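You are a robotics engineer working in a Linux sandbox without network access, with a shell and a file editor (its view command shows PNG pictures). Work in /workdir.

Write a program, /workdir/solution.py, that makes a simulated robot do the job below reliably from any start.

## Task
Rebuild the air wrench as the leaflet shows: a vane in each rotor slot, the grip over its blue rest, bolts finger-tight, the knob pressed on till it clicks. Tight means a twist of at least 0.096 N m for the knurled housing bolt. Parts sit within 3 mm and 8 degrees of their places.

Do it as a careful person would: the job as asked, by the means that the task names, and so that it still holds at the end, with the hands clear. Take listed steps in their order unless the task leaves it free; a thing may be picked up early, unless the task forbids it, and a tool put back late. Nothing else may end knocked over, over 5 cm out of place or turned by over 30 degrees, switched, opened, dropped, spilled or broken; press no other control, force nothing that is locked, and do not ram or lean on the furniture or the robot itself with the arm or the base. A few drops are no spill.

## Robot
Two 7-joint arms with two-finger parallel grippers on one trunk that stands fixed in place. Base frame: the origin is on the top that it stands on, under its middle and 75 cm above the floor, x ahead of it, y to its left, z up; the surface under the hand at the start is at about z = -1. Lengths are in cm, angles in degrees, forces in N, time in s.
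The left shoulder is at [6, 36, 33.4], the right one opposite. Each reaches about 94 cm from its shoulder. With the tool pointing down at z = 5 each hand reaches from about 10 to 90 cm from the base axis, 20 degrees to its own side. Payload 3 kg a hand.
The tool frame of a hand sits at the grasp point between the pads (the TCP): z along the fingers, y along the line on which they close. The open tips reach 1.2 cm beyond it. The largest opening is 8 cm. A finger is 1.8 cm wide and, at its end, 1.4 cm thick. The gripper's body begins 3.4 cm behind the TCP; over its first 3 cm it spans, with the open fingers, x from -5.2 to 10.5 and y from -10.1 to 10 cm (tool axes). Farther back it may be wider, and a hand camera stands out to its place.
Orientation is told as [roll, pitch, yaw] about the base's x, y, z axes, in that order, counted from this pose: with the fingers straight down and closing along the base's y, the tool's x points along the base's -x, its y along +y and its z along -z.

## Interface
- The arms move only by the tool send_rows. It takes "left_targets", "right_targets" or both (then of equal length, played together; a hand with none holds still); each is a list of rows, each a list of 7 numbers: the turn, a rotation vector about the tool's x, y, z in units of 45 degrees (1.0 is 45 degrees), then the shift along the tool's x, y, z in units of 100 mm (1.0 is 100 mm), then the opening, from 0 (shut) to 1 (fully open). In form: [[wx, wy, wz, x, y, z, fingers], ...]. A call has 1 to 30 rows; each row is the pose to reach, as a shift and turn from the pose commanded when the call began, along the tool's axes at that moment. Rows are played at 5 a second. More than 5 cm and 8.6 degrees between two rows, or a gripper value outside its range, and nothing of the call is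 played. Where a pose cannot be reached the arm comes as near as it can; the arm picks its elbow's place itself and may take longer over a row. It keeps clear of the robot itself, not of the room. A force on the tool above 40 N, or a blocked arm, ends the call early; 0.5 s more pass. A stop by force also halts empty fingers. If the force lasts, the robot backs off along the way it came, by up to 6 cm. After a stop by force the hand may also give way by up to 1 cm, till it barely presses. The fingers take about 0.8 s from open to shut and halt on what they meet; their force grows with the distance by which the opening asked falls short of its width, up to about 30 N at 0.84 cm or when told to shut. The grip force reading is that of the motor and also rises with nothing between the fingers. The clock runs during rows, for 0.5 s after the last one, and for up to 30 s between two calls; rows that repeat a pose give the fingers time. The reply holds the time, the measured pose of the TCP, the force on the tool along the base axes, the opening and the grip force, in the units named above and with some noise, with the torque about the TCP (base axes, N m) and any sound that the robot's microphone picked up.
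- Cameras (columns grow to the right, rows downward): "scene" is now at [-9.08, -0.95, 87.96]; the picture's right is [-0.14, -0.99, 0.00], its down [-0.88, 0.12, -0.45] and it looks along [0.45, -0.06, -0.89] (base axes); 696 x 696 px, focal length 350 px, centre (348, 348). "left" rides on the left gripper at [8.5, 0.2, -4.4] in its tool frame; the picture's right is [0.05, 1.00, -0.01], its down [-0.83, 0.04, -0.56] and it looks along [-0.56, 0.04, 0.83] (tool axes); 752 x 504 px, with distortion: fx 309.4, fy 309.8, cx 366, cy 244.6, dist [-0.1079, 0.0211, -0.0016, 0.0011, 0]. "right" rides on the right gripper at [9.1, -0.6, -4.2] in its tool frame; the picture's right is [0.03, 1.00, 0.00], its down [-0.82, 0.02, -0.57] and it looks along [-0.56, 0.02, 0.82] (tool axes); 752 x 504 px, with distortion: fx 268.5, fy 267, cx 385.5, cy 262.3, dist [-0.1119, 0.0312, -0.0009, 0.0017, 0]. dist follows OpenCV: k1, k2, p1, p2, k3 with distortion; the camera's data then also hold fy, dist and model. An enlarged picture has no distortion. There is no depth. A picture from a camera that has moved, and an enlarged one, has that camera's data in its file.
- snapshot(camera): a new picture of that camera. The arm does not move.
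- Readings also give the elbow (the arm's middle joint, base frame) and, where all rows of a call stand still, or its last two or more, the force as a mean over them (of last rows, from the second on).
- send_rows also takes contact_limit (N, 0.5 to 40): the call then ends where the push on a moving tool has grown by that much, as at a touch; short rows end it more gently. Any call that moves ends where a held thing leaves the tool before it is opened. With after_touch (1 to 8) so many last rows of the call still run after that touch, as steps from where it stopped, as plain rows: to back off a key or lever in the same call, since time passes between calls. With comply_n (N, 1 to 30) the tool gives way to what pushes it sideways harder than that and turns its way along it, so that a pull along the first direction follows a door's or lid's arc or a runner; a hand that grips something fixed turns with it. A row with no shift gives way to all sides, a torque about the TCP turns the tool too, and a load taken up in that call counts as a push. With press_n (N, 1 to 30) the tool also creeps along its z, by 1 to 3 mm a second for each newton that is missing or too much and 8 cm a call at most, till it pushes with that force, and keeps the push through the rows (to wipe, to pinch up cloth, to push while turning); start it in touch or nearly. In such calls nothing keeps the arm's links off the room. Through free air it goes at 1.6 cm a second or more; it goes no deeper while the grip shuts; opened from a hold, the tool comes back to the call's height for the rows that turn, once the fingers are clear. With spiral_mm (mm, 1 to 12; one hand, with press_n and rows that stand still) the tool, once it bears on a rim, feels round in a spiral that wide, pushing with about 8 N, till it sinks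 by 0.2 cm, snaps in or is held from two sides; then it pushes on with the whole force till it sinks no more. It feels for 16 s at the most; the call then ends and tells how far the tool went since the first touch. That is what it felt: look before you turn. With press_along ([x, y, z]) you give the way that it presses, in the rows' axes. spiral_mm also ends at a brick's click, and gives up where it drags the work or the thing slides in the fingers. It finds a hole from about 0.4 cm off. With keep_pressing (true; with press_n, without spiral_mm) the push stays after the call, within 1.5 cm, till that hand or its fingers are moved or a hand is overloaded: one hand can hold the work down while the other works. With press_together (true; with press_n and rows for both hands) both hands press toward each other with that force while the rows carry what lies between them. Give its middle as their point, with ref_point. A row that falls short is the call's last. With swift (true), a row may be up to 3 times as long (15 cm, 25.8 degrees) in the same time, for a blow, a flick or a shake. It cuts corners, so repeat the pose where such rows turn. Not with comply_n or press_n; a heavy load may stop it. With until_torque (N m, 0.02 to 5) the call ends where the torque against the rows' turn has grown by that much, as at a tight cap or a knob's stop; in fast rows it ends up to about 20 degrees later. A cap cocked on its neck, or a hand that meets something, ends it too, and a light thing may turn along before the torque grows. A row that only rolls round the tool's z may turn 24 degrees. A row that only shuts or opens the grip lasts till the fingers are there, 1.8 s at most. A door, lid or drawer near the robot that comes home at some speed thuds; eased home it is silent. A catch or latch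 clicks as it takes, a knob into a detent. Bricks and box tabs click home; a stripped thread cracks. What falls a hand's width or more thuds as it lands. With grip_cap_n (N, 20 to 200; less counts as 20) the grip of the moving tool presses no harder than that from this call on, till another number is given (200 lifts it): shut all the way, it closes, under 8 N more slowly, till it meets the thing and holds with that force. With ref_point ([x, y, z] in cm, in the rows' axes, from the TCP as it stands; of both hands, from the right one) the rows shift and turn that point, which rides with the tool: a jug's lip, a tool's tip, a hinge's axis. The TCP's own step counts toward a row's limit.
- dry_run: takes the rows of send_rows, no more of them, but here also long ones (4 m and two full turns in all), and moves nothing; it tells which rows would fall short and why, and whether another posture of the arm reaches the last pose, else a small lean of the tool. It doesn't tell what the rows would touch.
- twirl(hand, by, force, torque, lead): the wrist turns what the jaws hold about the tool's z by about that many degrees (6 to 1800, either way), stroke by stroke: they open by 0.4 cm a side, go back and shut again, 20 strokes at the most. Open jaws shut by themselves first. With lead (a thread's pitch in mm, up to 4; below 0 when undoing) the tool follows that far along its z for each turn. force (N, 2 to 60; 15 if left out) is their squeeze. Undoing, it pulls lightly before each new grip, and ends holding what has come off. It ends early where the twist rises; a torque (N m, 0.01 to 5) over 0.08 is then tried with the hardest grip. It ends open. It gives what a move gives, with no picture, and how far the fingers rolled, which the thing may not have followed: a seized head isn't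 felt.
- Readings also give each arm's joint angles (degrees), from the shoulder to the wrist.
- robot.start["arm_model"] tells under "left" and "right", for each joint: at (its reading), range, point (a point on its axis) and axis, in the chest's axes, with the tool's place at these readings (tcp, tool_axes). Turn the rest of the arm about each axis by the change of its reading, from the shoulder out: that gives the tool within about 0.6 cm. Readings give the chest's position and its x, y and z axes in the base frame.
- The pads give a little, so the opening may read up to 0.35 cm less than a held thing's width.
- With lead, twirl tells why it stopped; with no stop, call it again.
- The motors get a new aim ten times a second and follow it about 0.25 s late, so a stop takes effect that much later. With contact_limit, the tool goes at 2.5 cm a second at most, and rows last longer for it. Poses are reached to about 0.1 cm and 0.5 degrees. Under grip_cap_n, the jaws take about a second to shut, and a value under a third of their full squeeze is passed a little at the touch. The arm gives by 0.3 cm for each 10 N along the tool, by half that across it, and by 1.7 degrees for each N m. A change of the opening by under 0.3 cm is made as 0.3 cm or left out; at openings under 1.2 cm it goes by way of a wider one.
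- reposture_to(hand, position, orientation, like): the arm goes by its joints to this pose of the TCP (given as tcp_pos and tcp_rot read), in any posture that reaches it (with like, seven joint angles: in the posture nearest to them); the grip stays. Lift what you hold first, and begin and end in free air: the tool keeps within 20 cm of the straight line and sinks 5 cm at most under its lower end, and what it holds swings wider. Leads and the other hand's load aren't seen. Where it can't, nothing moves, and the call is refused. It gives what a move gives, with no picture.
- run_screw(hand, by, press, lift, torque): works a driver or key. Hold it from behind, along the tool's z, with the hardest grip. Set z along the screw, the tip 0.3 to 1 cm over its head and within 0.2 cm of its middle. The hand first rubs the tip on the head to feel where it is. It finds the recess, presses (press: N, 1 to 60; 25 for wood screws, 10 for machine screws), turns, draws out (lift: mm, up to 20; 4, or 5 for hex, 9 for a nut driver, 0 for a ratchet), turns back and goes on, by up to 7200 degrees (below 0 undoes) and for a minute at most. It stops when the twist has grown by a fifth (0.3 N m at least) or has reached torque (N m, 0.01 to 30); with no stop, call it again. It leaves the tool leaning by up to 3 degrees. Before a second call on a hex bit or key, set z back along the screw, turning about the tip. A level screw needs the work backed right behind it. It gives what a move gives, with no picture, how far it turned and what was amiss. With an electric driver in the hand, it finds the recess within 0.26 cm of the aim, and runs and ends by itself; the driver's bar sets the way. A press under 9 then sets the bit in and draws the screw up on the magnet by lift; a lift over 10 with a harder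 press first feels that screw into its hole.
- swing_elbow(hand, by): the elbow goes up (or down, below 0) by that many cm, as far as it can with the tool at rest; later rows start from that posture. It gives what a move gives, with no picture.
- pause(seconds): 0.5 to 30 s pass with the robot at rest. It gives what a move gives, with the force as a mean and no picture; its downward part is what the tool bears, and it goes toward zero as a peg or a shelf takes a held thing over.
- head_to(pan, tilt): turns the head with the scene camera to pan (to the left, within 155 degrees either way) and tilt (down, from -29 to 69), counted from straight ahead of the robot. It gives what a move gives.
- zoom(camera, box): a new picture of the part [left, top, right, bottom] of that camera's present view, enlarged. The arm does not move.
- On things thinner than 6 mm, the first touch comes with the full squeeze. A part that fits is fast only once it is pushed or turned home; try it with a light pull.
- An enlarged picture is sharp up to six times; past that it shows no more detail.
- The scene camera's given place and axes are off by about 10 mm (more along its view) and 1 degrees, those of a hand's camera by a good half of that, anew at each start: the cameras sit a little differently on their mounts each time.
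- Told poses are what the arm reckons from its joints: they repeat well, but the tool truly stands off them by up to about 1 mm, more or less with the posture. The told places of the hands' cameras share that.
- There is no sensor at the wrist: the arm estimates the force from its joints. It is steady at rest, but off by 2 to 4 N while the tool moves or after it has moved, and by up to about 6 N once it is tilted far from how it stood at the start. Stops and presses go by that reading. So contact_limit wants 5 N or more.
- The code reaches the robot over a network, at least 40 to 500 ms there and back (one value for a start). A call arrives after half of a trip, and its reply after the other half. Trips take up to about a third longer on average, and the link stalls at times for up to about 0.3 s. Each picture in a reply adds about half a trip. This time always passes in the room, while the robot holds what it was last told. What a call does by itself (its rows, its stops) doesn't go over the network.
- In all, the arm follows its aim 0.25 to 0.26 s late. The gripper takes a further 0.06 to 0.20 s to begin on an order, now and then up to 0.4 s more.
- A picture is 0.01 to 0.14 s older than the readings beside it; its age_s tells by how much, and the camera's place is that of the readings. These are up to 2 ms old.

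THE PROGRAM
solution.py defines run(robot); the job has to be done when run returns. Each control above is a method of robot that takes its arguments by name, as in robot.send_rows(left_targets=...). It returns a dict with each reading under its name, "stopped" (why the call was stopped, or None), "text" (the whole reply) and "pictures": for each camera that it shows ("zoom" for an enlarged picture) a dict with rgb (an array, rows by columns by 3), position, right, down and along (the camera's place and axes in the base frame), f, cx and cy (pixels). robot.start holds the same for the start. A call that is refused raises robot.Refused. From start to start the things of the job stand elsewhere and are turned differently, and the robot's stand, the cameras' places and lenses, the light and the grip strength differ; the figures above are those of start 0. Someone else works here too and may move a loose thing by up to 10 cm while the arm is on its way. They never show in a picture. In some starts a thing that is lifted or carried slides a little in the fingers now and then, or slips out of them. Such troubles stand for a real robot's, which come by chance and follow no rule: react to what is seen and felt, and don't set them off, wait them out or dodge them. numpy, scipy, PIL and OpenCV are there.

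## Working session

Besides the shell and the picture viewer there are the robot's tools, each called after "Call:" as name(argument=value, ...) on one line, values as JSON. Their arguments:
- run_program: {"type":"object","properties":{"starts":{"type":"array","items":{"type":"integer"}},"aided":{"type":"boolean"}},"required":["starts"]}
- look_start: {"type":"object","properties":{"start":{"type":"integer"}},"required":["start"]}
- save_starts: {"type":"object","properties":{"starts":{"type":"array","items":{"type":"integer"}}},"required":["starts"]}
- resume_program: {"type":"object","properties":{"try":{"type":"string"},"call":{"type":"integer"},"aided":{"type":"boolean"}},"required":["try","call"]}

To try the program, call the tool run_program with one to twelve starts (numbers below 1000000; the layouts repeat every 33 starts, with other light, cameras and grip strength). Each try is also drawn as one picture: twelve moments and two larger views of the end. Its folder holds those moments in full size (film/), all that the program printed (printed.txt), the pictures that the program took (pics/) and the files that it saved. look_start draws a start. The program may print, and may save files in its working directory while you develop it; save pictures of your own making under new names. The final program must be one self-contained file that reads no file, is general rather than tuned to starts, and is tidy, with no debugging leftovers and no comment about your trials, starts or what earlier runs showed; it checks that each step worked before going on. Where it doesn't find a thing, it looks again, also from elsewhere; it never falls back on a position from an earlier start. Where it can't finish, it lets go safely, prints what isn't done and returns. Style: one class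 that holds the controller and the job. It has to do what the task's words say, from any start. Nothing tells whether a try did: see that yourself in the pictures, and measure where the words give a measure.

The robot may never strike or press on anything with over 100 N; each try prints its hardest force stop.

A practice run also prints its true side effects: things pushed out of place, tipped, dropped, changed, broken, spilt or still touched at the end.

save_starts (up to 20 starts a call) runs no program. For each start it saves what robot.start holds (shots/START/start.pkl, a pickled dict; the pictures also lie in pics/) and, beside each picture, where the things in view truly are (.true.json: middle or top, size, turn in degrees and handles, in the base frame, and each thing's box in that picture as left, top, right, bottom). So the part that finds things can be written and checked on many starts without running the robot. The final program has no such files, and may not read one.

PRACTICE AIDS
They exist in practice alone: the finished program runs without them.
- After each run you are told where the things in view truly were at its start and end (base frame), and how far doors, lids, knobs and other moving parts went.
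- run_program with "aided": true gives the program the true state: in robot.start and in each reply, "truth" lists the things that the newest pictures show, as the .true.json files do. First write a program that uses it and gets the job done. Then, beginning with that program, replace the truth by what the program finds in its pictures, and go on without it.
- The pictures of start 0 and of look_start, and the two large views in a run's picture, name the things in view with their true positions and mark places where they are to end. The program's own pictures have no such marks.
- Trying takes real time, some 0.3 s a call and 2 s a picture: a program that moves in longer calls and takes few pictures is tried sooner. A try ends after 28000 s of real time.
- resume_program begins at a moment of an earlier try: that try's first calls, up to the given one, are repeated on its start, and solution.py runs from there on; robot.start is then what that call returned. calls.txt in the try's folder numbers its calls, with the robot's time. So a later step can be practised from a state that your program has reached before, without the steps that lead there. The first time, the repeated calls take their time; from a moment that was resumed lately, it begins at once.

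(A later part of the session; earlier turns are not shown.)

```bash
cd /workdir; cat src/c_vision.py
```

```text
# ---------------------------------------------------------------- pictures
# A view stands at told.pose @ mount.pose: where the robot says, mended by the calibration.

def make_view(rgb, f, centre, told, mount):
    pixels = rgb[::5, ::5].reshape(-1, 3) + 6.0
    grey = np.median(pixels[np.argsort(np.ptp(pixels, axis=1) / pixels.max(1))[:len(pixels) * 2 // 3]], 0)
    return Record(rgb=rgb, tone=20 * np.sqrt(rgb.astype(np.float32) + 8), f=f, centre=np.array(centre),
                  told=Record(pose=told), mount=mount, grey=grey)


def camera_pose(picture):
    T = pose(*picture['position'])
    T[:3, :3] = Rotation.from_matrix(np.array([picture[k] for k in ('right', 'down', 'along')]).T).as_matrix()
    return T


def eye_of(view):
    return view.told.pose @ view.mount.pose


def project(view, points):
    q = apply(inv(eye_of(view)), points)
    return view.f * q[..., :2] / np.maximum(q[..., 2:], 0.1) + view.centre


def on_plane(view, pixels, z):
    C = eye_of(view)
    rays = np.c_[(pixels - view.centre) / view.f, np.ones(len(pixels))] @ C[:3, :3].T
    return C[:3, 3] + rays * (z - C[2, 3]) / rays[:, 2:]


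def sample(image, pixels, how=cv2.INTER_LINEAR):
    return cv2.remap(image, pixels.astype(np.float32), None, how)


def stitch(tiles, f=1500):
    spans = np.array([(np.array([[0, 0], t.rgb.shape[1::-1]]) - t.centre) / t.f for t in tiles]) * f
    centre = -spans.min((0, 1))
    size = tuple(int(n) - 2 for n in spans.max((0, 1)) + centre)
    total = weight = 0
    for t in tiles:
        warp = np.c_[np.eye(2) * f / t.f, centre - t.centre * f / t.f]
        fade = np.outer(*(np.bartlett(n + 2)[1:-1] for n in t.rgb.shape[:2])).astype(np.float32)
        total = total + cv2.warpAffine(t.rgb * fade[..., None], warp, size)
        weight = weight + cv2.warpAffine(fade, warp, size)
    rgb = (total / (weight[..., None] + 1e-12)).round().astype(np.uint8)
    return make_view(rgb, f, centre, tiles[0].told.pose, tiles[0].mount)


def is_colour(rgb, grey, name):
    """Which pixels have the named colour, judged against the grey of the bench."""
    if name == 'not_red':
        return ~is_colour(rgb, grey, 'red')
    hue, saturation, value = cv2.split(cv2.cvtColor((rgb + np.float32(6)) / np.float32(grey), cv2.COLOR_RGB2HSV))
    if name in ('dark', 'black'):
        return (value < (0.72 if name == 'dark' else 0.5)) & (saturation < 0.4)
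    if name == 'steel':
        return saturation < 0.3
    usual, spread, least = dict(red=(7, 23, 0.27), orange=(22, 24, 0.42), yellow=(43, 21, 0.27), wood=(38, 30, 0.17),
                                teal=(186, 22, 0.27), blue=(214, 22, 0.27))[name]
    return (abs(wrap(hue - usual)) < spread) & (saturation > least)


def coloured(view, points, name):
    return is_colour(sample(view.rgb, project(view, points)[None]), view.grey, name).mean()


def colour_share(views, kind, T):
    return float(np.mean([coloured(view, apply(T, points), name) for view in views for name, points in kind.colours.items()] or 1))


def edge_profiles(view, P, directions, reach, by_colour):
    """Looks across each model edge and rates the picture's edges that lie within reach of it."""
    C = eye_of(view)
    uv = project(view, P)
    inside = ((uv > 4) & (uv < np.array(view.rgb.shape[1::-1]) - 5)).all(1)
    if inside.sum() < 3:
        return None
    P, uv = P[inside], uv[inside]
    scale = view.f / ((P - C[:3, 3]) @ C[:3, 2])
    along = (project(view, P + 0.01 * directions[inside]) - uv) / 0.01
    length = np.minimum(norm(along, axis=1) / scale, 1)
    along = unit(along)
    across = along[:, ::-1] * (-1, 1)
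    span = max(reach * scale.mean(), 2.0)
    step = max(0.25, span / 60)
    offsets = np.arange(-span - 7, span + 7, step)
    pixels = uv[:, None] + across[:, None] * offsets[:, None]
    strips = np.array([sample(view.tone, pixels + k * along[:, None], cv2.INTER_CUBIC) for k in range(-2, 3)])
    if by_colour:
        grey = unit(np.sqrt(view.grey))
        strips = 0.7 * (strips - (strips @ grey)[..., None] * grey)
    sharp, soft = (norm(gaussian_filter1d(strips.mean(0), blur / step, axis=1, order=1, mode='nearest'), axis=2) / step
                   for blur in (0.9, 3))
    slope = 1.6 * np.maximum(sharp - soft, 0)
    askew = norm(gaussian_filter1d(strips[3:].sum(0) - strips[:2].sum(0), 0.9 / step, axis=1), axis=2) / 6
    rating = slope ** 2 / (slope ** 2 + 12 * askew ** 2 + 9)
    rating[:, 1:-1] *= (sharp[:, 1:-1] > sharp[:, :-2]) & (sharp[:, 1:-1] >= sharp[:, 2:])
    rating[:, abs(offsets) > span + 3] = 0
    best = np.argsort(-rating, axis=1)[:, :8]
    pull = np.c_[across, -(across * (uv - view.centre)).sum(1) / view.f] * scale[:, None] @ C[:3, :3].T
    return Record(points=P, pull=pull, offsets=offsets[best], rating=np.take_along_axis(rating, best, 1),
                  length=length, span=np.full(len(P), span))


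def loose(owner, shift, turn, about=None):
    """Lets fit() move a pose by about this much, along and about the axes of a given frame."""
    spread = np.r_[np.broadcast_to(shift, 3), np.broadcast_to(turn, 3)] + 1e-5
    return Record(owner=owner, spread=spread, frame=np.eye(4) if about is None else inv(owner.pose) @ about)


def fit(views, parts, freedoms, reach, hiders=()):
    """Moves the freed poses until the parts' edges lie on the pictures' edges.

    Leaves with each part its support: the share of its edges that is borne out, in all and by each picture.
    """
    stiffness = np.concatenate([f.spread for f in freedoms]) ** -2.0
    moved = np.zeros(len(stiffness))
    edges = {}
    for span in [*np.geomspace(reach, 0.03, max(2, int(np.log2(reach / 0.03)) + 1)), 0.03]:
        strips, rows, owners = [], [], []
        for part in parts:
            part.support, part.supports = 0.0, np.zeros(len(views))
        for number, view in enumerate(views):
            C = eye_of(view)
            for index, part in enumerate(parts):
                if (id(view), index) not in edges or any(f.owner is part for f in freedoms):
                    others = [h for h in hiders if h is not part]
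                    edges[id(view), index] = seen_edges(part.kind.shape, part.pose, C[:3, 3], others)
                P, directions = edges[id(view), index]
                bare = P[:, 2] > part.buried
                strip = edge_profiles(view, P[bare], directions[bare], max(span, part.kind.roughness),
                                      by_colour=part.kind is VANE and span > 0.11)
                if strip is None:
                    continue
                J = np.zeros((len(strip.points), len(stiffness)))
                for k, f in enumerate(freedoms):
                    if any(f.owner is o for o in (part, view.told, view.mount)):
                        W = (C if f.owner is view.mount else f.owner.pose) @ f.frame
                        lever = np.radians(np.cross(strip.points - W[:3, 3], strip.pull))
                        sign = 1 if f.owner is part else -1
                        J[:, 6 * k:6 * k + 6] = sign * np.c_[strip.pull @ W[:3, :3], lever @ W[:3, :3]]
                strips.append(strip)
                rows.append(J)
                owners.append(np.full(len(J), index * len(views) + number))
        if not strips:
            return
        J, owners = np.vstack(rows), np.concatenate(owners)
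        offsets, rating, length, spans = (np.concatenate([getattr(s, k) for s in strips])
                                          for k in ('offsets', 'rating', 'length', 'span'))
        step = np.zeros(len(stiffness))
        for narrowing in np.geomspace(0.7, 0.17, 20):
            width = np.maximum(spans * narrowing, 0.8)
            gaps = offsets - (J @ step)[:, None]
            odds = rating * np.exp(-0.5 * (gaps / width[:, None]) ** 2)
            total = odds.sum(1)
            weight = length * total / (total + 0.3) / (1 + width ** 2)
            gaps = (odds * gaps).sum(1) / (total + 1e-9)
            step += np.linalg.solve(J.T @ (J * weight[:, None]) + np.diag(stiffness),
                                    J.T @ (weight * gaps) - stiffness * (moved + step))
        moved += step
        for f, s in zip(freedoms, step.reshape(-1, 6)):
            f.owner.pose = f.owner.pose @ f.frame @ twist(s[:3], s[3:]) @ inv(f.frame)
        borne, shown = (np.bincount(owners, w, len(parts) * len(views)).reshape(len(parts), -1)
                        for w in (length * odds.max(1), length))
        for part, some, all_ in zip(parts, borne, shown):
            part.support, part.supports = some.sum() / (all_.sum() + 3), some / (all_ + 3)


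def best_fit(views, part, starts, freedom, hiders):
    """Fits a part from several starts, and from more of them the less the pictures bear it out."""
    best = 0.0, part.pose
    for count, part.pose in enumerate(starts):
        fit(views, [part], [freedom], 0.4, hiders)
        best = max(best, (part.support + 0.05 * (count == 0), part.pose), key=lambda b: b[0])
        if count >= 4 and best[0] > 0.5 - 0.003 * count:
            break
    part.pose = best[1]
    fit(views, [part], [freedom], 0.1, hiders)
    if part.kind in KEYED and lean_of(part.pose) < 45:
        best = part.support, part.pose
        find_turn(views, part)
        fit(views, [part], [freedom], 0.1, hiders)
        part.support, part.pose = max(best, (part.support - 0.005, part.pose), key=lambda b: b[0])


def find_turn(views, part):
    """Turns a round part about its axis to where its holes or slots show."""
    P, directions = seen_edges(part.kind.shape, np.eye(4), np.array([0, 0, 60.0]))
    telling = abs((unit(P * (1, 1, 0)) * directions).sum(1)) > 0.3
    telling &= P[:, 2] > P[telling, 2].max() - 0.05
    turns = np.array([part.pose @ pose(yaw=a) for a in np.arange(-part.kind.period / 2, part.kind.period / 2, 0.5)])
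    P, Q = apply(turns, P[telling]), apply(turns, P[telling] + 0.01 * directions[telling])
    score = 0
    for view in views:
        uv = project(view, P)
        across = unit(project(view, Q) - uv)[..., ::-1] * (-1, 1)
        across *= max(1.0, 0.04 * view.f / norm(eye_of(view)[:3, 3] - part.pose[:3, 3]))
        tone = cv2.GaussianBlur(view.tone, (0, 0), 1)
        contrast = norm(sample(tone, uv + across) - sample(tone, uv - across), axis=2)
        score = score + (contrast / (contrast + 15)).mean(1)
    part.pose = turns[np.argmax(score)]


def edge_rays(view, mask, z, cell):
    """The rays to the edges within a mask, and the planes through the eye in which those edges lie."""
    C = eye_of(view)
    zoom = min(1.0, 1.3 * (C[2, 3] - z) / view.f / cell)
    tone = cv2.GaussianBlur(cv2.resize(view.tone, None, fx=zoom, fy=zoom, interpolation=cv2.INTER_AREA), (0, 0), 0.7)
    gx, gy = (cv2.Scharr(tone, cv2.CV_32F, *order).astype(np.int16) for order in ((1, 0), (0, 1)))
    mask = cv2.resize(mask.astype(np.uint8), tone.shape[1::-1], interpolation=cv2.INTER_NEAREST)
    v, u = np.nonzero(cv2.Canny(gx, gy, 90, 170, L2gradient=True) * mask)
    channel = np.hypot(gx[v, u], gy[v, u]).argmax(1)
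    across = unit(np.c_[gx[v, u, channel], gy[v, u, channel]].astype(float))
    xy = ((np.c_[u, v] + 0.5) / zoom - 0.5 - view.centre) / view.f
    planes = (unit(np.c_[across, -(across * xy).sum(1)]) @ C[:3, :3].T).astype(np.float32)
    rays = np.c_[xy, np.ones(len(xy))] @ C[:3, :3].T
    return Record(eye=C[:3, 3], planes=planes, slopes=rays[:, :2] / np.minimum(rays[:, 2:], -0.2))


def vote(views, masks, kind, poses, cell, buried, play):
    """Lets the edges within the masks vote for where over the bench each of the poses may be.

    With much play in height, each picture votes by itself, and the height is where the pictures agree.
    """
    z, margin = poses[0][2, 3], norm(kind.shape.edges[:, :3], axis=1).max() + 1
    sights = [edge_rays(view, mask, z, cell) for view, mask in zip(views, masks)]
    ground = np.vstack([s.eye[:2] + s.slopes * (z - s.eye[2]) for s in sights])
    if len(ground) < 10:
        return []
    corner, centre = ground.min(0) - margin, np.median(ground, 0)
    size = ((ground.max(0) + margin - corner) / cell).astype(int)

    def tally(sight, T):
        eye = sight.eye - (*centre, 0)
        P, directions = seen_edges(kind.shape, T, eye, every=1 + len(kind.shape.edges) // 300)
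        P, directions = P[P[:, 2] > buried], directions[P[:, 2] > buried]
        slant = norm(np.cross(directions, unit(eye - P)), axis=1)
        i, j = np.nonzero(abs(sight.planes @ (directions / slant[:, None]).T.astype(np.float32)) < 0.16)
        cells = ((sight.eye[:2] + sight.slopes[i] * (P[j, 2:] - sight.eye[2]) - P[j, :2] - corner) / cell).astype(int)
        on_grid = ((cells >= 0) & (cells < size)).all(1)
        votes = np.bincount(np.ravel_multi_index(cells[on_grid].T, size), slant[j[on_grid]] / slant.sum(), size.prod())
        return cv2.GaussianBlur(votes.reshape(size).astype(np.float32), (5, 5), 0.8)

    def peaks(votes):
        for _ in range(min(3 + 250 // len(poses), 60)):
            _, score, _, (b, a) = cv2.minMaxLoc(votes)
            yield score, corner + cell * np.array([a + 0.5, b + 0.5])
            cv2.circle(votes, (b, a), int(0.8 / cell), 0, -1)

    def votes_for(places, level, eye, votes):
        spots = eye[:2] + (places - eye)[:, :2] * (eye[2] - level) / (eye[2] - places[:, 2:])
        return votes[tuple(np.clip((spots - corner) / cell, 0, size - 1).astype(int).T)]

    found = []
    for T in poses:
        x, y, level = apply(T, (0, 0, kind.height / 2))
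        T = pose(-x, -y) @ T
        tallies = [tally(sight, T) for sight in sights]
        if play < 1 or len(views) == 1:
            found += [(score, pose(*spot) @ T) for score, spot in peaks(sum(tallies))]
            continue
        for sight, votes in zip(sights, tallies):
            for _, spot in peaks(votes.copy()):
                ray = sight.eye - (*spot, level)
                places = (*spot, level) + np.outer(np.arange(-play, play, cell / 2), ray / ray[2])
                scores = np.prod([votes_for(places, level, s.eye, v) for s, v in zip(sights, tallies)], 0)
                found.append((scores.max(), pose(*places[scores.argmax()] - (0, 0, level)) @ T))
    return sorted(found, key=lambda f: -f[0])


def make_part(kind, T):
    return Record(kind=kind, pose=T, buried=-np.inf, support=0.0, score=0.0)


def middle(part):
    return apply(part.pose, (0, 0, part.kind.height / 2))


def skin(part):
    return apply(part.pose, part.kind.shape.skin)


def overlap(part, others):
    """The share of a part's edges that would lie within other things."""
    points = apply(part.pose, part.kind.shape.edges[::3, :3]) + (0, 0, 0.25)
    return sum(p.kind.shape.has(apply(inv(p.pose), points)).mean() for p in others if p is not part and norm(middle(p) - middle(part)) < 16)


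def surroundings(part):
    """Points around what shows of a part."""
    points = apply(part.pose, part.kind.shape.edges[:, :3])
    return (thinned(points[points[:, 2] > part.buried], 0.5)[:, None] + ring(1.2, 0)).reshape(-1, 3)


def settle(views, part, reach, play, hiders):
    """Fits a part that rests on the bench or on something else. With much play in height, it may also lean any way."""
    lean = 10 if play >= 1 and len(views) > 1 else 6 if part.kind is HOUSING else 3 if part.kind in THIN or lean_of(part.pose) > 3 else 0.5
    frame = pose(*middle(part))
    spread = (1, 1, max(play, 0.2 * (part.kind is HOUSING))), (lean, lean, 10)
    fit(views, [part], [loose(part, *spread, frame)], reach, hiders)
    if part.kind is HOUSING:
        turn = max((0, 120, 240), key=lambda a: colour_share(views, HOUSING, part.pose @ pose(yaw=a)) + 0.1 * (a == 0))
        part.pose = part.pose @ pose(yaw=turn)
    if part.kind in KEYED:
        if abs(part.pose[2, 2]) > 0.7:
            find_turn(views, part)
        else:
            fit(views, [part], [loose(part, 0.05, (0.5, 0.5, 20))], 0.4, hiders)
        fit(views, [part], [loose(part, *spread, frame)], 0.15, hiders)


def all_turns(kind, rests, bench):
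    poses = []
    for rest in rests:
        if 45 < lean_of(rest) < 135:
            yaws = range(0, 360, 4 if kind in THIN else 6)
        elif kind in (FRONT, REAR, CYLINDER):
            yaws = range(0, 360, 45 if kind is CYLINDER else 360)
        else:
            yaws = range(0, kind.period or 1, 12 if kind in (VANE, ROTOR) else 2 if kind in (RACK, BLOCK) else 6)
        poses += [pose(z=bench, yaw=a) @ rest for a in yaws]
    return poses


def tumbles(kind, height):
    """Poses that point every way, with their middle at that height."""
    step, poses = 9 if kind in THIN else 15, []
    spins = range(0, kind.period, 20 if kind is not VANE else 30) if kind in (VANE, ROTOR, COVER, HOUSING) else (0,)
    for lean in range(0, 91 if kind.reversible else 181, step):
        for yaw in np.linspace(0, 360, int(360 / step * np.sin(np.radians(lean))) + 1, endpoint=False):
            poses += [pose(z=height, yaw=yaw, pitch=lean) @ pose(z=-kind.height / 2, yaw=spin) for spin in spins]
    return poses


def search(views, masks, kind, poses, cell, tries, buried=-np.inf, play=0.05, likelihood=lambda part: 1, hiders=()):
    """The likeliest places of a kind of part within the masks, the best first."""
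    seeds, found = [], []
    votes = [(score * likelihood(make_part(kind, T)), T) for score, T in vote(views, masks, kind, poses, cell, buried, play)[:1500]]
    for score, T in sorted(votes, key=lambda v: -v[0]):
        if any(norm(T[:3, 3] - S[:3, 3]) < 0.6 and norm(T[:3, 2] - S[:3, 2]) < 0.3
               and (kind not in (NOSE, HOUSING, VANE) or norm(T[:3, 0] - S[:3, 0]) < 0.3) for S in seeds):
            continue
        if score and colour_share(views, kind, T) > 0.3:
            seeds.append(T)
        if len(seeds) == tries:
            break
    for T in seeds:
        part = make_part(kind, T)
        part.buried = buried
        settle(views, part, max(2 * cell, 0.25, 0.4 * (play >= 1)), play, hiders)
        part.score = part.supports.prod() ** (1 / len(views)) * colour_share(views, kind, part.pose) * likelihood(part)
        found.append(part)
    distinct = []
    for part in sorted(found, key=lambda p: -p.score):
        if all(norm(middle(part) - middle(other)) > 1.5 for other in distinct):
            distinct.append(part)
    return distinct


def patch(view, points):
    """The part of a picture that the hull of the points covers."""
    mask = np.zeros(view.rgb.shape[:2], np.uint8)
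    ahead = points[apply(inv(eye_of(view)), points)[:, 2] > 3]
    if len(ahead):
        cv2.fillConvexPoly(mask, cv2.convexHull(np.clip(project(view, ahead), -3e4, 3e4).astype(np.int32)), 1)
    return mask > 0


def outline(view, points, margin=0.25):
    """The part of a picture that a close swarm of points covers."""
    mask = np.zeros(view.rgb.shape[:2], np.uint8)
    u, v = np.clip(project(view, points), 0, np.array(mask.shape[::-1]) - 1).T
    mask[v.astype(int), u.astype(int)] = 1
    return grow(mask, margin * view.f / norm(eye_of(view)[:3, 3] - points.mean(0))) > 0


def grow(image, radius):
    size = 2 * int(round(radius)) + 1
    return cv2.dilate(image, cv2.getStructuringElement(cv2.MORPH_ELLIPSE, (size, size)))


def zones_of(kind, views, masks, bench):
    """The masks, cut down to the colour that a kind of part has."""
    for name in {'red', 'orange', 'wood'} & set(kind.colours):
        masks = [mask & (grow(is_colour(view.rgb, view.grey, name).astype(np.uint8), 0.4 * view.f / (eye_of(view)[2, 3] - bench)) > 0)
                 for view, mask in zip(views, masks)]
    return masks


def find_parts(views, masks, wanted, bench, holder=None):
    """Finds the wanted kinds on the bench or in a holder, the plainest first, so that their edges cannot mislead later on."""
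    found = []
    cell = max(0.08, 2 * (eye_of(views[0])[2, 3] - bench) / views[0].f)
    for kind in (BLOCK, RACK, HOUSING, COVER, CYLINDER, FRONT, REAR, BEARING, KNOB, ROTOR, VANE, BOLT, PIN):
        count = sum(k is kind for k in wanted)
        for rests in (kind.rests[:1], [] if holder else kind.rests[1:]):
            if not count or not rests:
                continue
            poses, buried = all_turns(kind, rests, bench), bench + holder.kind.height + 0.1 if holder else -np.inf
            if kind is VANE and holder:
                poses = [raised(T, 0.55) for T in poses if abs(wrap(yaw_of(T) - yaw_of(holder.pose), 180)) > 75]
            for part in search(views, zones_of(kind, views, masks, bench), kind, poses, cell, 8 + 3 * count, buried)[:count]:
                if part.score > (0.24 if len(views) > 1 else 0.29):
                    found.append(part)
                    masks = [mask & ~outline(view, skin(part)) for view, mask in zip(views, masks)]
                    count -= 1
    return found


def end_contrast(views, part):
    """How plainly a thin part stops at both its ends, as a mere edge of something bigger would not."""
    steps, contrasts = np.array([0.35, 0.5, 0.65]), []
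    for end in (0, part.kind.height):
        sides = np.array([apply(part.pose, lattice((-0.1, 0.1), (-0.1, 0.1), end + way * steps)) for way in (-1, 1)])
        tones = np.array([sample(view.tone, project(view, sides)) for view in views])
        in_picture = tones.max(3).min((1, 2)) > 57
        contrasts.append((norm(tones[:, 0] - tones[:, 1], axis=2).mean(1) * in_picture).mean())
    return min(contrasts)


def flank_contrast(views, vane):
    """How much redder a vane is than what lies on either side of it, as a mere strip of wood would not be."""
    spine, gains = apply(vane.pose, lattice(0, 0, np.linspace(0.4, 3.9, 12))), []
    for view in views:
        aside = 0.8 * unit(np.cross(vane.pose[:3, 2], eye_of(view)[:3, 3] - middle(vane)))
        rgb = (sample(view.rgb, project(view, np.array([spine - aside, spine, spine + aside]))) + 6.0) / view.grey
        left, own, right = np.median(rgb[..., 0] / rgb.sum(2), 1)
        gains.append(own - max(left, right))
    return np.mean(gains)


def plainness(views, part):
    ends = end_contrast(views, part) / 40 if part.kind in THIN else 1
    return np.clip(min(ends, flank_contrast(views, part) / 0.08 if part.kind is VANE else 1), 0, 1)


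def find_stray(views, masks, kind, bench, likelihood):
    """Finds a part that may lie on the bench, lean on something or lie on top of it."""
    zones, found = zones_of(kind, views, masks, bench), []
    on_top = [T for level in np.arange(1.2, 16, 1.8) for T in all_turns(kind, kind.rests, bench + level)]
    anyhow = [(poses, 1.3) for poses in (tumbles(kind, bench + 1.3), on_top, tumbles(kind, bench + 3.7))] * (len(views) > 1)
    for poses, play in [(all_turns(kind, [rest], bench), 0.05) for rest in kind.rests] + anyhow:
        found += search(views, zones, kind, poses, 0.12, 14, play=play, likelihood=lambda part: likelihood(part) * plainness(views, part))
        if any(part.score > 0.55 for part in found):
            break
    return sorted(found, key=lambda part: -part.score)[:1]


def odd_spots(view, mask, bench, before=None):
    """Places on the bench where the mask holds the most sharp edges, or the most that an earlier picture lacks."""
    now, then = (norm(cv2.GaussianBlur(v.tone, (0, 0), 1) - cv2.GaussianBlur(v.tone, (0, 0), 3), axis=2) for v in (view, before or view))
    if before:
        now -= grow(cv2.resize(then, now.shape[::-1]), 2)
    busy, pixels = cv2.GaussianBlur(np.clip(now - 8, 0, 10) * mask, (0, 0), 20), []
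    for _ in range(4):
        pixels.append(cv2.minMaxLoc(busy)[3])
        cv2.circle(busy, pixels[-1], 100, 0, -1)
    return list(on_plane(view, np.array(pixels), bench))


def find_leaflet(view, bench):
    """The corners of the standing leaflet, from the long bright edge on which it stands."""
    x, y = np.meshgrid(np.arange(-16, 14, 0.2), np.arange(-55, 55, 0.25), indexing='ij')
    light = cv2.GaussianBlur(view.tone.mean(2), (0, 0), 1.5)
    best = 0, None
    for yaw in np.arange(-30, 30, 0.4):
        T = pose(54, 0, bench, yaw)
        flat = sample(light, project(view, apply(T, np.stack([x, y, 0 * x], -1))))
        rise = np.minimum(flat[3:-1], flat[4:]) - flat[:-4]
        rise = np.where(rise > 14, np.minimum(rise, 60), -250)
        total = np.cumsum(rise, 1)
        run = total - np.minimum.accumulate(total, 1)
        row, end = np.unravel_index(run.argmax(), run.shape)
        start = total[row, :end + 1].argmin()
        if 30 < y[0, end] - y[0, start] < 55 and run[row, end] > best[0]:
            width = y[0, end] - y[0, start]
            best = run[row, end], apply(T, [(x[row, 0] + back * width, side, up * width)
                                            for back, up in ((-0.008, 0), (0.23, 0.65), (0.475, 0))
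                                            for side in (y[0, start] - 0.5, y[0, end] + 0.5)])
    return best[1]


def find_wood(view, mask, bench):
    """Points that cover the wooden things: as high over each spot as their outline allows."""
    wood = cv2.morphologyEx((is_colour(cv2.blur(view.rgb, (3, 3)), view.grey, 'wood') & mask).astype(np.uint8),
                            cv2.MORPH_OPEN, np.ones((3, 3)))
    wood = cv2.morphologyEx(wood, cv2.MORPH_CLOSE, np.ones((21, 21)))
    wood = cv2.morphologyEx(wood, cv2.MORPH_OPEN, np.ones((17, 17)))
    grid = np.stack(np.meshgrid(np.arange(0, 70, 0.15), np.arange(-60, 60, 0.15), bench), -1)[:, :, 0]
    levels = np.linspace(0.7, 3.1, 5)
    filled = np.cumprod([sample(wood, project(view, grid + (0, 0, z))) for z in levels], 0).sum(0).astype(int)
    return grid[filled > 0] + np.outer(levels[np.minimum(filled[filled > 0], 4)], (0, 0, 1))
```

```bash
cd /workdir; cat src/d_robot.py
```

```text
# ---------------------------------------------------------------- the robot at work

ORDER = [BEARING, PIN, FRONT, ROTOR, CYLINDER, *[VANE] * 6, REAR, BEARING, HOUSING, COVER, *[BOLT] * 3, KNOB]
TOUCH, DRAG = 7, 4
GIVE, OUTWARD_GIVE = 0.04, 0.014
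WIGGLES = 4, 4, 10, 17, 24
BOLT_LEAD, BOLT_TWISTS = 0.8, (0.16, 0.13)
PARKING = (20, 20, -12, 20, 65, -12, 20) * 2


class Mechanic:
    def __init__(self, robot):
        self.robot = robot
        self.reading = robot.start
        self.head = Record(name='scene', lens=robot.start['pictures']['scene'], mount=Record(pose=np.eye(4)))
        self.hands = []
        for name, side in (('right', -1), ('left', 1)):
            hand = Record(name=name, side=side, shoulder=np.array([6, 36 * side, 33.4]), gap=8.0, load=None, post=None,
                          lens=robot.start['pictures'][name], mount=Record(pose=np.eye(4)))
            hand.aim = self.measured(hand)
            hand.bracket = inv(hand.aim) @ camera_pose(hand.lens)
            self.hands.append(hand)
        self.bench = -0.5
        self.leaflet = self.nose = self.wood = self.first_view = self.at_seat = None
        self.spare, self.placed, self.lost, self.refuted, self.tight = [], [], [], [], []
        self.holders, self.tried_ways, self.tried_posts, self.tried_starts, self.tried_drags = [], [], [], [], []
        self.clicked, self.parking = False, PARKING[0]

    # ------------------------------------------------------------ moving

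    def other(self, hand):
        return self.hands[hand is self.hands[0]]

    def measured(self, hand):
        roll, pitch, yaw = self.reading[hand.name + '_tcp_rot']
        return pose(*self.reading[hand.name + '_tcp_pos'], yaw, pitch, roll)

    def rows(self, hand, poses):
        steps = inv(hand.aim) @ np.array(poses)
        turns = turn_of(steps)
        for before, turn in zip(turns, turns[1:]):
            if norm(turn - before) > 180:
                turn -= 360 * unit(turn)
        rows = np.c_[turns * TOOL_AXES / 45, steps[:, :3, 3] * TOOL_AXES / 10, [hand.gap / 8] * len(steps)]
        return {hand.name + '_targets': rows.tolist()}

    def send(self, hand, poses, **options):
        self.reading = self.robot.send_rows(**self.rows(hand, poses), **options)
        hand.aim = self.measured(hand) if self.reading['stopped'] else poses[-1]
        hand.post = None
        self.clicked |= any(sound in str(self.reading.get('heard')) for sound in ('snap', 'click'))

    def move(self, hand, *goals, pace=4.0, gap=None, **options):
        """Goes through the goals in straight lines, `pace` cm a row. Tells whether it went unstopped."""
        hand.gap = hand.gap if gap is None else min(gap, 8.0)
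        poses, at = [], hand.aim
        for goal in goals:
            step = inv(at) @ goal
            count = int(max(norm(step[:3, 3]) / pace, norm(turn_of(step)) / min(8, 4 * pace))) + 1
            poses += [between(at, goal, (k + 1) / count) for k in range(count)]
            at = goal
        poses.append(at)
        for chunk in np.array_split(poses, len(poses) // 21 + 1):
            self.send(hand, chunk, **options)
            now = self.measured(hand)
            lag = inv(hand.aim) @ now
            if self.reading['stopped'] or 'leant on' in self.reading['text'] or norm(lag[:3, 3]) > 0.8 or norm(turn_of(lag)) > 3:
                hand.aim = now
                return False
        hand.aim = between(hand.aim, now, 0.5 if norm(lag[:3, 3]) < 0.2 else 1)
        return True

    def steady(self, hand, goal, tip):
        """Brings the hand to the goal so that a point that it carries is exactly in place.

        The arm leaves out very small steps, so it is sent a little away and back.
        """
        self.move(hand, goal, pace=1)
        for allowed in np.linspace(0.025, 0.06, 8):
            if miss(self.measured(hand), goal, tip) < allowed:
                break
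            self.move(hand, pose(0.2, 0.2, 0.3) @ goal @ pose(yaw=0.8, pitch=0.8, roll=0.8), goal)

    def push(self, hand, goal, force, step=0.2, wiggles=(), beyond=0.0):
        """Feels its way down to the goal, or that far beyond it, with that force at most. Tells how far above the goal it ends.

        The arm is springy, so its lag tells the force. Under load it also gives outward, which the aim makes up for.
        Where it is held up, it goes round in a small circle at each of the loads in `wiggles`.
        """
        start, inward, circles = hand.aim, unit(hand.shoulder[:2] - goal[:2, 3]), 0
        depth, sunk, gone = start[2, 3] - goal[2, 3], 0.0, 0.0
        idle = self.reading[hand.name + '_ft_force'][2]
        while gone < depth + beyond - 0.06:
            load = max((sunk - gone) / GIVE - 1, self.reading[hand.name + '_ft_force'][2] - idle - 5, 0)
            if circles < len(wiggles) and load > wiggles[circles] and gone < depth - 0.2:
                aim, centre, radius = hand.aim, pose(*hand.aim[:3, 3]), 0.2 if circles else 0.12
                circling = [centre @ pose(*polar(radius, 90 * k), yaw=1.5 * (-1) ** k) @ inv(centre) @ aim for k in range(9)]
                self.send(hand, [*np.repeat(circling, 2, 0), aim, aim])
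                circles += 1
            elif load < force - 1:
                sunk += np.clip(min(depth + beyond - gone, (force - load) * GIVE + 0.1), 0.1,
                                step if load < 8 and gone < depth - 1 else min(step, 0.16))
                aim = pose(*inward * load * OUTWARD_GIVE) @ between(start, goal, min(gone + step, depth) / depth)
                aim[2, 3] = start[2, 3] - sunk
                self.send(hand, [aim, aim])
            else:
                break
            gone = start[2, 3] - self.measured(hand)[2, 3]
            if self.reading['stopped']:
                return depth - gone
            if self.reading.get('heard'):
                break
        if sunk - gone > 0.12:
            self.send(hand, [between(start, goal, gone / depth)] * 2)
        return depth - gone

    def known(self):
        return [self.nose, *self.holders, *self.placed, *self.spare] if self.nose else []

    def relief(self, without=(), coming=()):
        """The heights of all that stands on the bench, widened by each of the margins."""
        heights = np.full(MAP_SIZE, self.bench + (11 if self.wood is None else 0), np.float32)
        x, y = np.indices(MAP_SIZE) * MAP_CELL + MAP_CORNER[:, None, None]
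        from_arm = np.hypot(np.maximum(x - 6, 0), abs(y) - 36)
        heights[from_arm < 9.8] = 16
        heights[(x > 73) | (from_arm < 6.5) | ((x < 6) & (abs(y) < 5.5))] = WALL
        heights[(x < 16) & (abs(abs(y) - 36) < 10) & (heights < 0.2)] = 0.2
        if self.leaflet is not None:
            foot, other_foot = self.leaflet[:2]
            along = unit(other_foot - foot)
            side = (x - foot[0]) * along[0] + (y - foot[1]) * along[1]
            back = (x - foot[0]) * along[1] - (y - foot[1]) * along[0]
            under, depth = (side > 0.6) & (side < norm(other_foot - foot) - 0.6), norm(self.leaflet[4] - foot)
            heights[under] = np.maximum(heights[under], self.bench + 2.8 * np.minimum(back, depth - back)[under])
        if self.wood is not None:
            stamp(heights, self.wood)
        for part in [*self.known(), *coming]:
            if all(part is not gone for gone in without):
                stamp(heights, skin(part))
        heights = cv2.morphologyEx(heights, cv2.MORPH_CLOSE, np.ones((3, 3)))
        return [grow(heights, margin / MAP_CELL) for margin in MARGINS]

    def routes(self, hand, start, goal, relief, load=None):
        """Lists of waypoints that go up, over or round all that is in the way, and down; the best first."""
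        ends = []
        for H in (start, goal):
            x, y = H[:2, 3] - hand.shoulder[:2]
            about = wrist_state(hand, H)[2] + (H is hand.aim) * hand.side * (self.reading[hand.name + '_joint angles'][6] + 45) / 2
            ends.append([np.hypot(x, y), np.degrees(np.arctan2(y, x)), about + wrap(yaw_of(H) - about),
                         *turn_of(H @ pose(yaw=-yaw_of(H)))])
        bulk = [finger_points(1, 4.5, 8), PALM_POINTS]
        if load:
            bulk.append(apply(load.pose, load.part.kind.shape.skin))
        bulk, share = thinned(np.vstack(bulk), 1.1), np.linspace(0, 1, 41)
        things = np.where(relief[-1] < WALL, relief[-1], self.bench)
        radius, bearing = np.linspace(*ends, len(share)).T[:2]
        round_base = hand.shoulder[:2] + np.transpose(polar(radius, bearing))
        stride = 4 if norm(goal[:2, 3] - start[:2, 3]) + abs(ends[1][2] - ends[0][2]) / 5 > 40 else 8
        routes = []
        for turning in (share, 2 * share, 2 * share - 1, 3 * share - 1):
            arc = np.array([twist((0, 0, 0), lean) @ pose(yaw=yaw) for _, _, yaw, *lean
                            in ends[0] + np.outer(np.clip(turning, 0, 1), np.subtract(ends[1], ends[0]))])
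            for bulge in ((0, 0), (10, 0), (20, 0), (-10, 0), (0, -8 * hand.side), (0, 8 * hand.side)):
                arc[:, :2, 3], arc[:, 2, 3] = round_base + np.outer(np.sin(np.pi * share), bulge), 0
                walled = shortfall(relief[-1], arc, bulk) > WALL / 2
                needed = shortfall(things, arc, bulk) + (1.5 + load.sag if load else 2.5)
                needed = np.maximum(needed, 10 + arm_shortfall(things, hand, raised(arc, 10)))
                needed[[0, -1]] = np.maximum(needed[[0, -1]], (start[2, 3], goal[2, 3]))
                needed = maximum_filter1d(needed, 2 * stride - 1)
                arc[:, 2, 3] = np.minimum(np.maximum.accumulate(needed), np.maximum.accumulate(needed[::-1])[::-1])
                cost = (norm(np.diff(arc[:, :3, 3], axis=0), axis=1).sum() / 10 + arc[:, 2, 3].mean() / 5 + 3 * walled.sum()
                        + np.minimum(strain(hand, arc), 60).mean() + abs(turning - share).max() / 3)
                routes.append((cost, [*arc[::stride].copy(), goal]))
        return [waypoints for _, waypoints in sorted(routes, key=lambda route: route[0])]

    def in_reach(self, hand, poses):
        return 'every row is in reach' in self.robot.dry_run(**self.rows(hand, poses))['text']

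    def travel(self, hand, goal, gap=None):
        """Takes a hand to a goal, if there is a way that the arm can follow. Tells whether it got there."""
        load = hand.load
        for waypoints in self.routes(hand, hand.aim, goal, self.relief([load and load.part]), load)[:3]:
            if self.in_reach(hand, waypoints):
                if gap not in (None, hand.gap):
                    self.move(hand, waypoints[0])
                arrived = self.move(hand, waypoints[0], *waypoints[:-1], *waypoints[-2:], gap=gap, pace=3.5 if load else 4.5)
                if load:
                    self.check_grip(hand)
                return arrived
        return False

    def park(self, hand, unwind=False):
        """Takes a hand out of the way of the other one and of the scene camera. To unwind is to take an easy posture there."""
        goal = pose(*hand.shoulder[:2] + polar(47, self.parking * hand.side), 40, (self.parking - 20) * hand.side)
        if not ((hand.post == 'parked' and not unwind) or self.travel(hand, goal, gap=None if hand.load else 8)) or unwind:
            self.move(hand, raised(hand.aim, max(0, 36 - hand.aim[2, 3])))
            self.reading = self.robot.reposture_to(hand=hand.name, position=goal[:3, 3].tolist(), orientation=[0, 0, float(yaw_of(goal))],
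                                                   like=[-self.parking, -10, 0, 120, 0, 65, -20])
            hand.aim = self.measured(hand)
        hand.post = 'parked'

    # ------------------------------------------------------------ looking

    def enlarged(self, camera, corners, longest_f=np.inf):
        picture = self.robot.zoom(camera=camera.name, box=[int(c) for c in corners])['pictures']['zoom']
        scale = min(1.0, longest_f / picture['f'])
        rgb = cv2.resize(picture['rgb'], None, fx=scale, fy=scale, interpolation=cv2.INTER_AREA)
        centre = scale * picture['cx'] - 0.5, scale * picture['cy'] - 0.5
        return make_view(rgb, scale * picture['f'], centre, camera_pose(picture), camera.mount)

    def photo(self, hand, points):
        """An enlarged picture from a hand's camera that takes in the points."""
        lens = hand.lens
        q = apply(inv(self.measured(hand) @ hand.bracket @ hand.mount.pose), points)
        rays = np.clip(q[:, :2] / np.maximum(q[:, 2:], 0.5), -1.2, 1.2)
        r2 = (rays ** 2).sum(1, keepdims=True)
        k1, k2 = lens.get('dist', (0, 0))[:2]
        uv = lens['f'] * rays * (1 + k1 * r2 + k2 * r2 ** 2) + (lens['cx'], lens['cy'])
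        full = np.array(lens['rgb'].shape[1::-1])
        uv = np.clip(uv, 0, full)
        size = full * np.clip(1.1 * (np.ptp(uv, axis=0) / full).max(), 1 / 6, 0.8)
        corner = np.clip((uv.min(0) + uv.max(0) - size) / 2, 0, full - size)
        return self.enlarged(hand, [*corner, *corner + size], 55 * q[:, 2].mean())

    def overview(self):
        """A sharp picture of the whole bench from the scene camera."""
        for hand in self.hands:
            self.park(hand)
        lens = self.head.lens
        f, centre, size = lens['f'], np.array([lens['cx'], lens['cy']] * 2), len(lens['rgb'])
        return stitch([self.enlarged(self.head, np.clip(centre + f * np.array([u - 0.22, v - 0.22, u + 0.22, v + 0.22]), 0, size))
                       for v in (-0.13, 0.19) for u in (-0.57, -0.19, 0.19, 0.57)])

    def viewpoint(self, hand, point, yaw, slope, distance, tilt=None):
        """The pose from which a hand's camera looks down at a point, along that yaw and slope."""
        H = pose(yaw=yaw, pitch=slope - 56 if tilt is None else tilt)
        H[:3, 3] = point - distance * pose(yaw=yaw, pitch=slope)[:3, 0] - H[:3, :3] @ hand.bracket[:3, 3]
        return H

    def go_to_first(self, hand, poses):
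        """Takes an empty hand to the first of the poses that is free and in reach."""
        relief = self.relief()
        return any(np.isfinite(strain(hand, H)) and max(hand_shortfalls(relief, H, 8)[-1], arm_shortfall(relief[0], hand, H)) < 0
                   and self.travel(hand, H, gap=8) for H in poses)

    def watch(self, hand):
        """Posts a hand beside the wrench, to show from the side what the other one does."""
        if hand.post != 'watching':
            centre = apply(self.nose.pose, (0, 0, 5))
            posts = [self.viewpoint(hand, centre, -yaw * hand.side, 19, distance, tilt=-24)
                     for yaw in (110, 100, 120, 90, 130, 80) for distance in (42, 50, 58)]
            if not self.go_to_first(hand, posts):
                self.park(hand, unwind=True)
                self.go_to_first(hand, posts)
            hand.post = 'watching'

    def calibrate(self, hand):
        """Finds how a camera truly sits on its hand, by looking at the nose from several sides."""
        nose, views, sightings = self.nose, [], []
        easy_yaw = wrist_state(hand, nose.pose)[2]
        rim = np.vstack([ring(4.5, 0), ring(4.5, -1)])
        for yaw, slope, distance in ((0, 56, 30), (-100, 56, 19), (-55, 82, 22), (0, 36, 22), (55, 82, 27), (105, 56, 19),
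                                     (70, 40, 26), (-30, 70, 19), (-70, 42, 26)):
            if len(views) == 6:
                break
            if not self.go_to_first(hand, [self.viewpoint(hand, nose.pose[:3, 3], easy_yaw + yaw + turn, slope, distance)
                                           for turn in (0, 20, -20)]):
                continue
            around = apply(nose.pose, rim * (1.25 if views else 2.2))
            view = self.photo(hand, around)
            turns = [nose.pose @ pose(yaw=a) for a in (-3, 0, 3)]
            found = search([view], [patch(view, around)], NOSE, turns, 0.15, 2, play=1.5)
            if found:
                fit([view], found[:1], [loose(found[0], 1, 2)], 0.3)
            if found and found[0].support > 0.35:
                views.append(view)
                sightings.append(found[0].pose)
                nose.pose = pose(*np.mean(sightings, 0)[:3, 3], yaw_of(sightings[0]))
        if len(views) < 4:
            raise LookupError('the nose could not be seen well enough')
        pixels = [project(view, apply(T, rim)) for view, T in zip(views, sightings)]
        rough = nose.pose

        def misses(x):
            hand.mount.pose, nose.pose = twist(x[:3], x[3:6]), rough @ pose(*x[6:])
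            return np.concatenate([project(view, apply(nose.pose, rim)) - uv for view, uv in zip(views, pixels)]).ravel()
        misses(least_squares(misses, np.zeros(10), loss='soft_l1', f_scale=2).x)
        fit(views, [nose], [loose(hand.mount, 0.5, 1), loose(nose, 0.5, (0, 0, 1)),
                            *(loose(view.told, 0.02, 0.02) for view in views)], 0.15)
        self.bench = nose.pose[2, 3] - NOSE_HEIGHT

    def open_bench(self, view, fixtures_from=-np.inf):
        """The part of a picture that shows nothing known. The fixtures and the wrench count only from that height up."""
        mask = cv2.erode((view.rgb.max(2) > 0).astype(np.uint8), np.ones((9, 9))) > 0
        if view.mount is self.head.mount:
            v, u = 4 * np.indices(np.array(mask.shape) // 4) + 2
            x, y, _ = on_plane(view, np.c_[u.ravel(), v.ravel()], self.bench).T.reshape(3, *u.shape)
            robot = ((x < 16.3) & (abs(abs(y) - 36) < 10.5)) | ((x < 9.8) & (abs(y) < 3.3)) | ((x < 5) & (abs(y) < 5.5))
            mask &= cv2.resize(((x < 75) & (abs(y) < 63) & ~robot).astype(np.uint8), mask.shape[::-1]) > 0
        else:
            for side in (-1, 1):
                mask &= ~patch(view, lattice(np.linspace(-4, 16.1, 9), side * np.linspace(25.8, 46.2, 9), (self.bench, 0)))
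        if self.leaflet is not None:
            mask &= ~patch(view, np.linspace(self.leaflet[:, None], self.leaflet, 20).reshape(-1, 3))
        for part in self.known():
            points = skin(part)
            points = points[(points[:, 2] > self.bench + fixtures_from) | any(part is p for p in self.spare)]
            if len(points):
                mask &= ~outline(view, points)
        return mask

    def get_to_know_the_bench(self):
        self.reading = self.robot.head_to(pan=0, tilt=64)
        self.nose, self.wood, self.spare, self.holders = None, None, [], []
        for hand in self.hands:
            self.move(hand, raised(hand.aim, max(0, 36 - hand.aim[2, 3])))
        view = self.overview()
        self.leaflet = find_leaflet(view, self.bench)
        found = search([view], [self.open_bench(view)], NOSE, all_turns(NOSE, NOSE.rests, self.bench), 0.15, 9)
        if not found or found[0].score < 0.25:
            raise LookupError('the nose was not found')
        self.nose = found[0]
        in_picture = self.nose.pose
        for hand in self.hands:
            self.calibrate(hand)
            self.park(hand)
        eye = view.told.pose
        self.head.mount.pose = inv(eye) @ pose(*self.nose.pose[:3, 3], yaw_of(self.nose.pose) - yaw_of(in_picture)) \
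            @ pose(*-in_picture[:3, 3]) @ eye
        fit([view], [self.nose, make_part(BASE_PLATES, np.eye(4))], [loose(self.head.mount, 1.5, 1.5)], 1.5)
        self.leaflet = find_leaflet(view, self.bench)
        self.first_view = view
        self.take_stock(view)
        if len(self.holders) < 2:
            raise LookupError('a wooden holder was not found')
        for holder in self.holders:
            holder.pose = pose(*holder.pose[:2, 3], self.bench, yaw_of(holder.pose))
            self.scan_holder(holder)
        self.look_for(self.missing())

    def missing(self):
        wanted = ORDER[len(self.placed):]
        for part in self.spare:
            wanted.remove(part.kind)
        return wanted

    def take_stock(self, view):
        """Finds from above the bigger parts that are still to go in. Returns the spots of those that are doubtful."""
        known = [part for part in self.spare if part.kind not in THIN]
        self.spare = [part for part in self.spare if part.kind in THIN]
        found = find_parts([view], [self.open_bench(view)], [k for k in self.missing() if k not in THIN], self.bench)
        for part in found:
            refuted = any(part.kind is p.kind and norm(middle(part) - middle(p)) < 1.5 for p in self.refuted)
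            part.score *= not refuted and overlap(part, self.known() + found) < 0.08
        self.spare += [part for part in found if part.score > 0.42]
        for part in known:
            if part.kind in self.missing() and all(norm(middle(part) - middle(other)) > 2.5 for other in self.spare):
                self.spare.append(part)
        self.holders = self.holders or find_parts([view], [self.open_bench(view)], [RACK, BLOCK], self.bench)
        self.wood = find_wood(view, self.open_bench(view), self.bench)
        return [middle(part) for part in found if part.score <= 0.42 and part.kind in self.missing()]

    def two_views(self, rooms, points):
        """Pictures from two new sides that show most of the points. Each room is a set of corner points to take in."""
        heights = self.relief()[0]
        posts = [(hand, self.viewpoint(hand, np.mean(rooms, (0, 1)), yaw, slope, 25))
                 for hand in self.hands for yaw in range(10, 360, 20) for slope in (56, 42, 68)[:2 + (len(rooms) == 1)]]
        posts.sort(key=lambda post: strain(*post) + self.trespass(*post) + 2 * sum(alike(post[1], H) for H in self.tried_posts)
                   + 12 * hidden(heights, (post[1] @ post[0].bracket)[:3, 3], points))
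        views, sights = [], []
        for least, (hand, H) in ((least, post) for least in (0.75, 0.3) for post in posts):
            if len(views) < 2 and all(abs(H[:3, 1] @ sight) > least for sight in sights) and np.isfinite(strain(hand, H)):
                self.park(self.other(hand))
                if self.go_to_first(hand, [H]):
                    views.append(stitch([self.photo(hand, room) for room in rooms], 1200 if len(rooms) > 1 else 800))
                    sights.append(pose(yaw=yaw_of(H))[:3, 0])
                    self.tried_posts.append(H)
        return views

    def scan_holder(self, holder):
        """Finds the thin parts that stand in a holder."""
        kinds, side, top = ([VANE], 1.5, 5.5) if holder.kind is RACK else ([BOLT, PIN], 3, 10.5)
        rooms = [apply(holder.pose, lattice((x - 5, x + 5), (-side, side), (2.5, top))) for x in (-8, 0, 8)]
        views = self.two_views(rooms, apply(holder.pose, lattice(range(-10, 11), 0, 4)))
        if views:
            masks = [self.open_bench(view, 3.2) for view in views]
            self.spare += find_parts(views, masks, [k for k in self.missing() if k in kinds], self.bench, holder)

    def scan_spot(self, spot, kinds):
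        """Finds missing parts around a spot, however they lie."""
        centre, heights, known = np.array([*spot[:2], self.bench]), self.relief()[1], self.known()

        def likelihood(part):
            points, core = apply(part.pose, part.kind.shape.skin[::1 + len(part.kind.shape.skin) // 1500]), middle(part)
            floating, sunk = (points[:, 2] - heights[map_cells(points)]).min() > 0.6, points[:, 2].min() < self.bench - 0.6
            twin = any(p.kind is part.kind and norm(middle(p) - core) < 1 for p in known)
            if floating or sunk or twin or overlap(part, known) > 0.35:
                return 0
            return 0.7 ** sum(p.kind is part.kind and abs(p.pose - part.pose)[:, 2:].max() < 0.5 for p in self.refuted)

        views = self.two_views([centre + lattice((-7, 7), (-7, 7), (0, 3))], centre + lattice(range(-2, 3), range(-2, 3), 1))
        for kind in {k.name: k for k in self.missing() if k in kinds}.values() if views else ():
            found = find_stray(views, [self.open_bench(view, np.inf) for view in views], kind, self.bench, likelihood)
            self.spare += [self.not_sunk(part) for part in found if part.score > 0.32]

    def not_sunk(self, part):
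        part.pose = raised(part.pose, max(self.bench - 0.05 - skin(part)[:, 2].min(), 0) * (part.kind is not HOUSING))
        return part

    def look_for(self, kinds, all_over=False):
        """Searches for missing parts: from above, where things have changed, where they were, behind the arms, then all over."""
        def lacking():
            return [kind for kind in self.missing() if kind in kinds]

        if not lacking():
            return
        view = self.overview()
        spots = self.take_stock(view)
        last = [middle(part) for part in self.lost if part.kind in kinds][-1:]
        if last:
            changes = odd_spots(view, self.open_bench(view, 1), self.bench, self.first_view)
            spots += changes[:1] + last + changes[1:3] + list(last + ring(6, 0)[::16])
        spots += [(x, y * side) for x, y in ((21, 42), (10, 52)) for side in (-1, 1)]
        spots += odd_spots(view, self.open_bench(view), self.bench)
        if all_over:
            spots += sorted(lattice(np.arange(8, 66, 11), np.arange(-55, 56, 11), 0), key=lambda s: norm(s - [*last, (35, 0, 0)][0]))
        for number, spot in enumerate(spots):
            for holder in self.holders if number % 8 == 0 else ():
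                if any(kind in THIN and (kind is VANE) == (holder.kind is RACK) for kind in lacking()):
                    self.scan_holder(holder)
            if lacking():
                self.scan_spot(spot, kinds)
        self.wood = find_wood(view, self.open_bench(view), self.bench)
        if all_over and lacking():
            raise RuntimeError(f'a {kinds[0].name} cannot be found')

    def trespass(self, hand, H):
        """Grows as a hand goes past the wrench into the other arm's room."""
        return np.maximum((self.nose.pose[1, 3] - H[..., 1, 3]) * hand.side, 0) / 20
```

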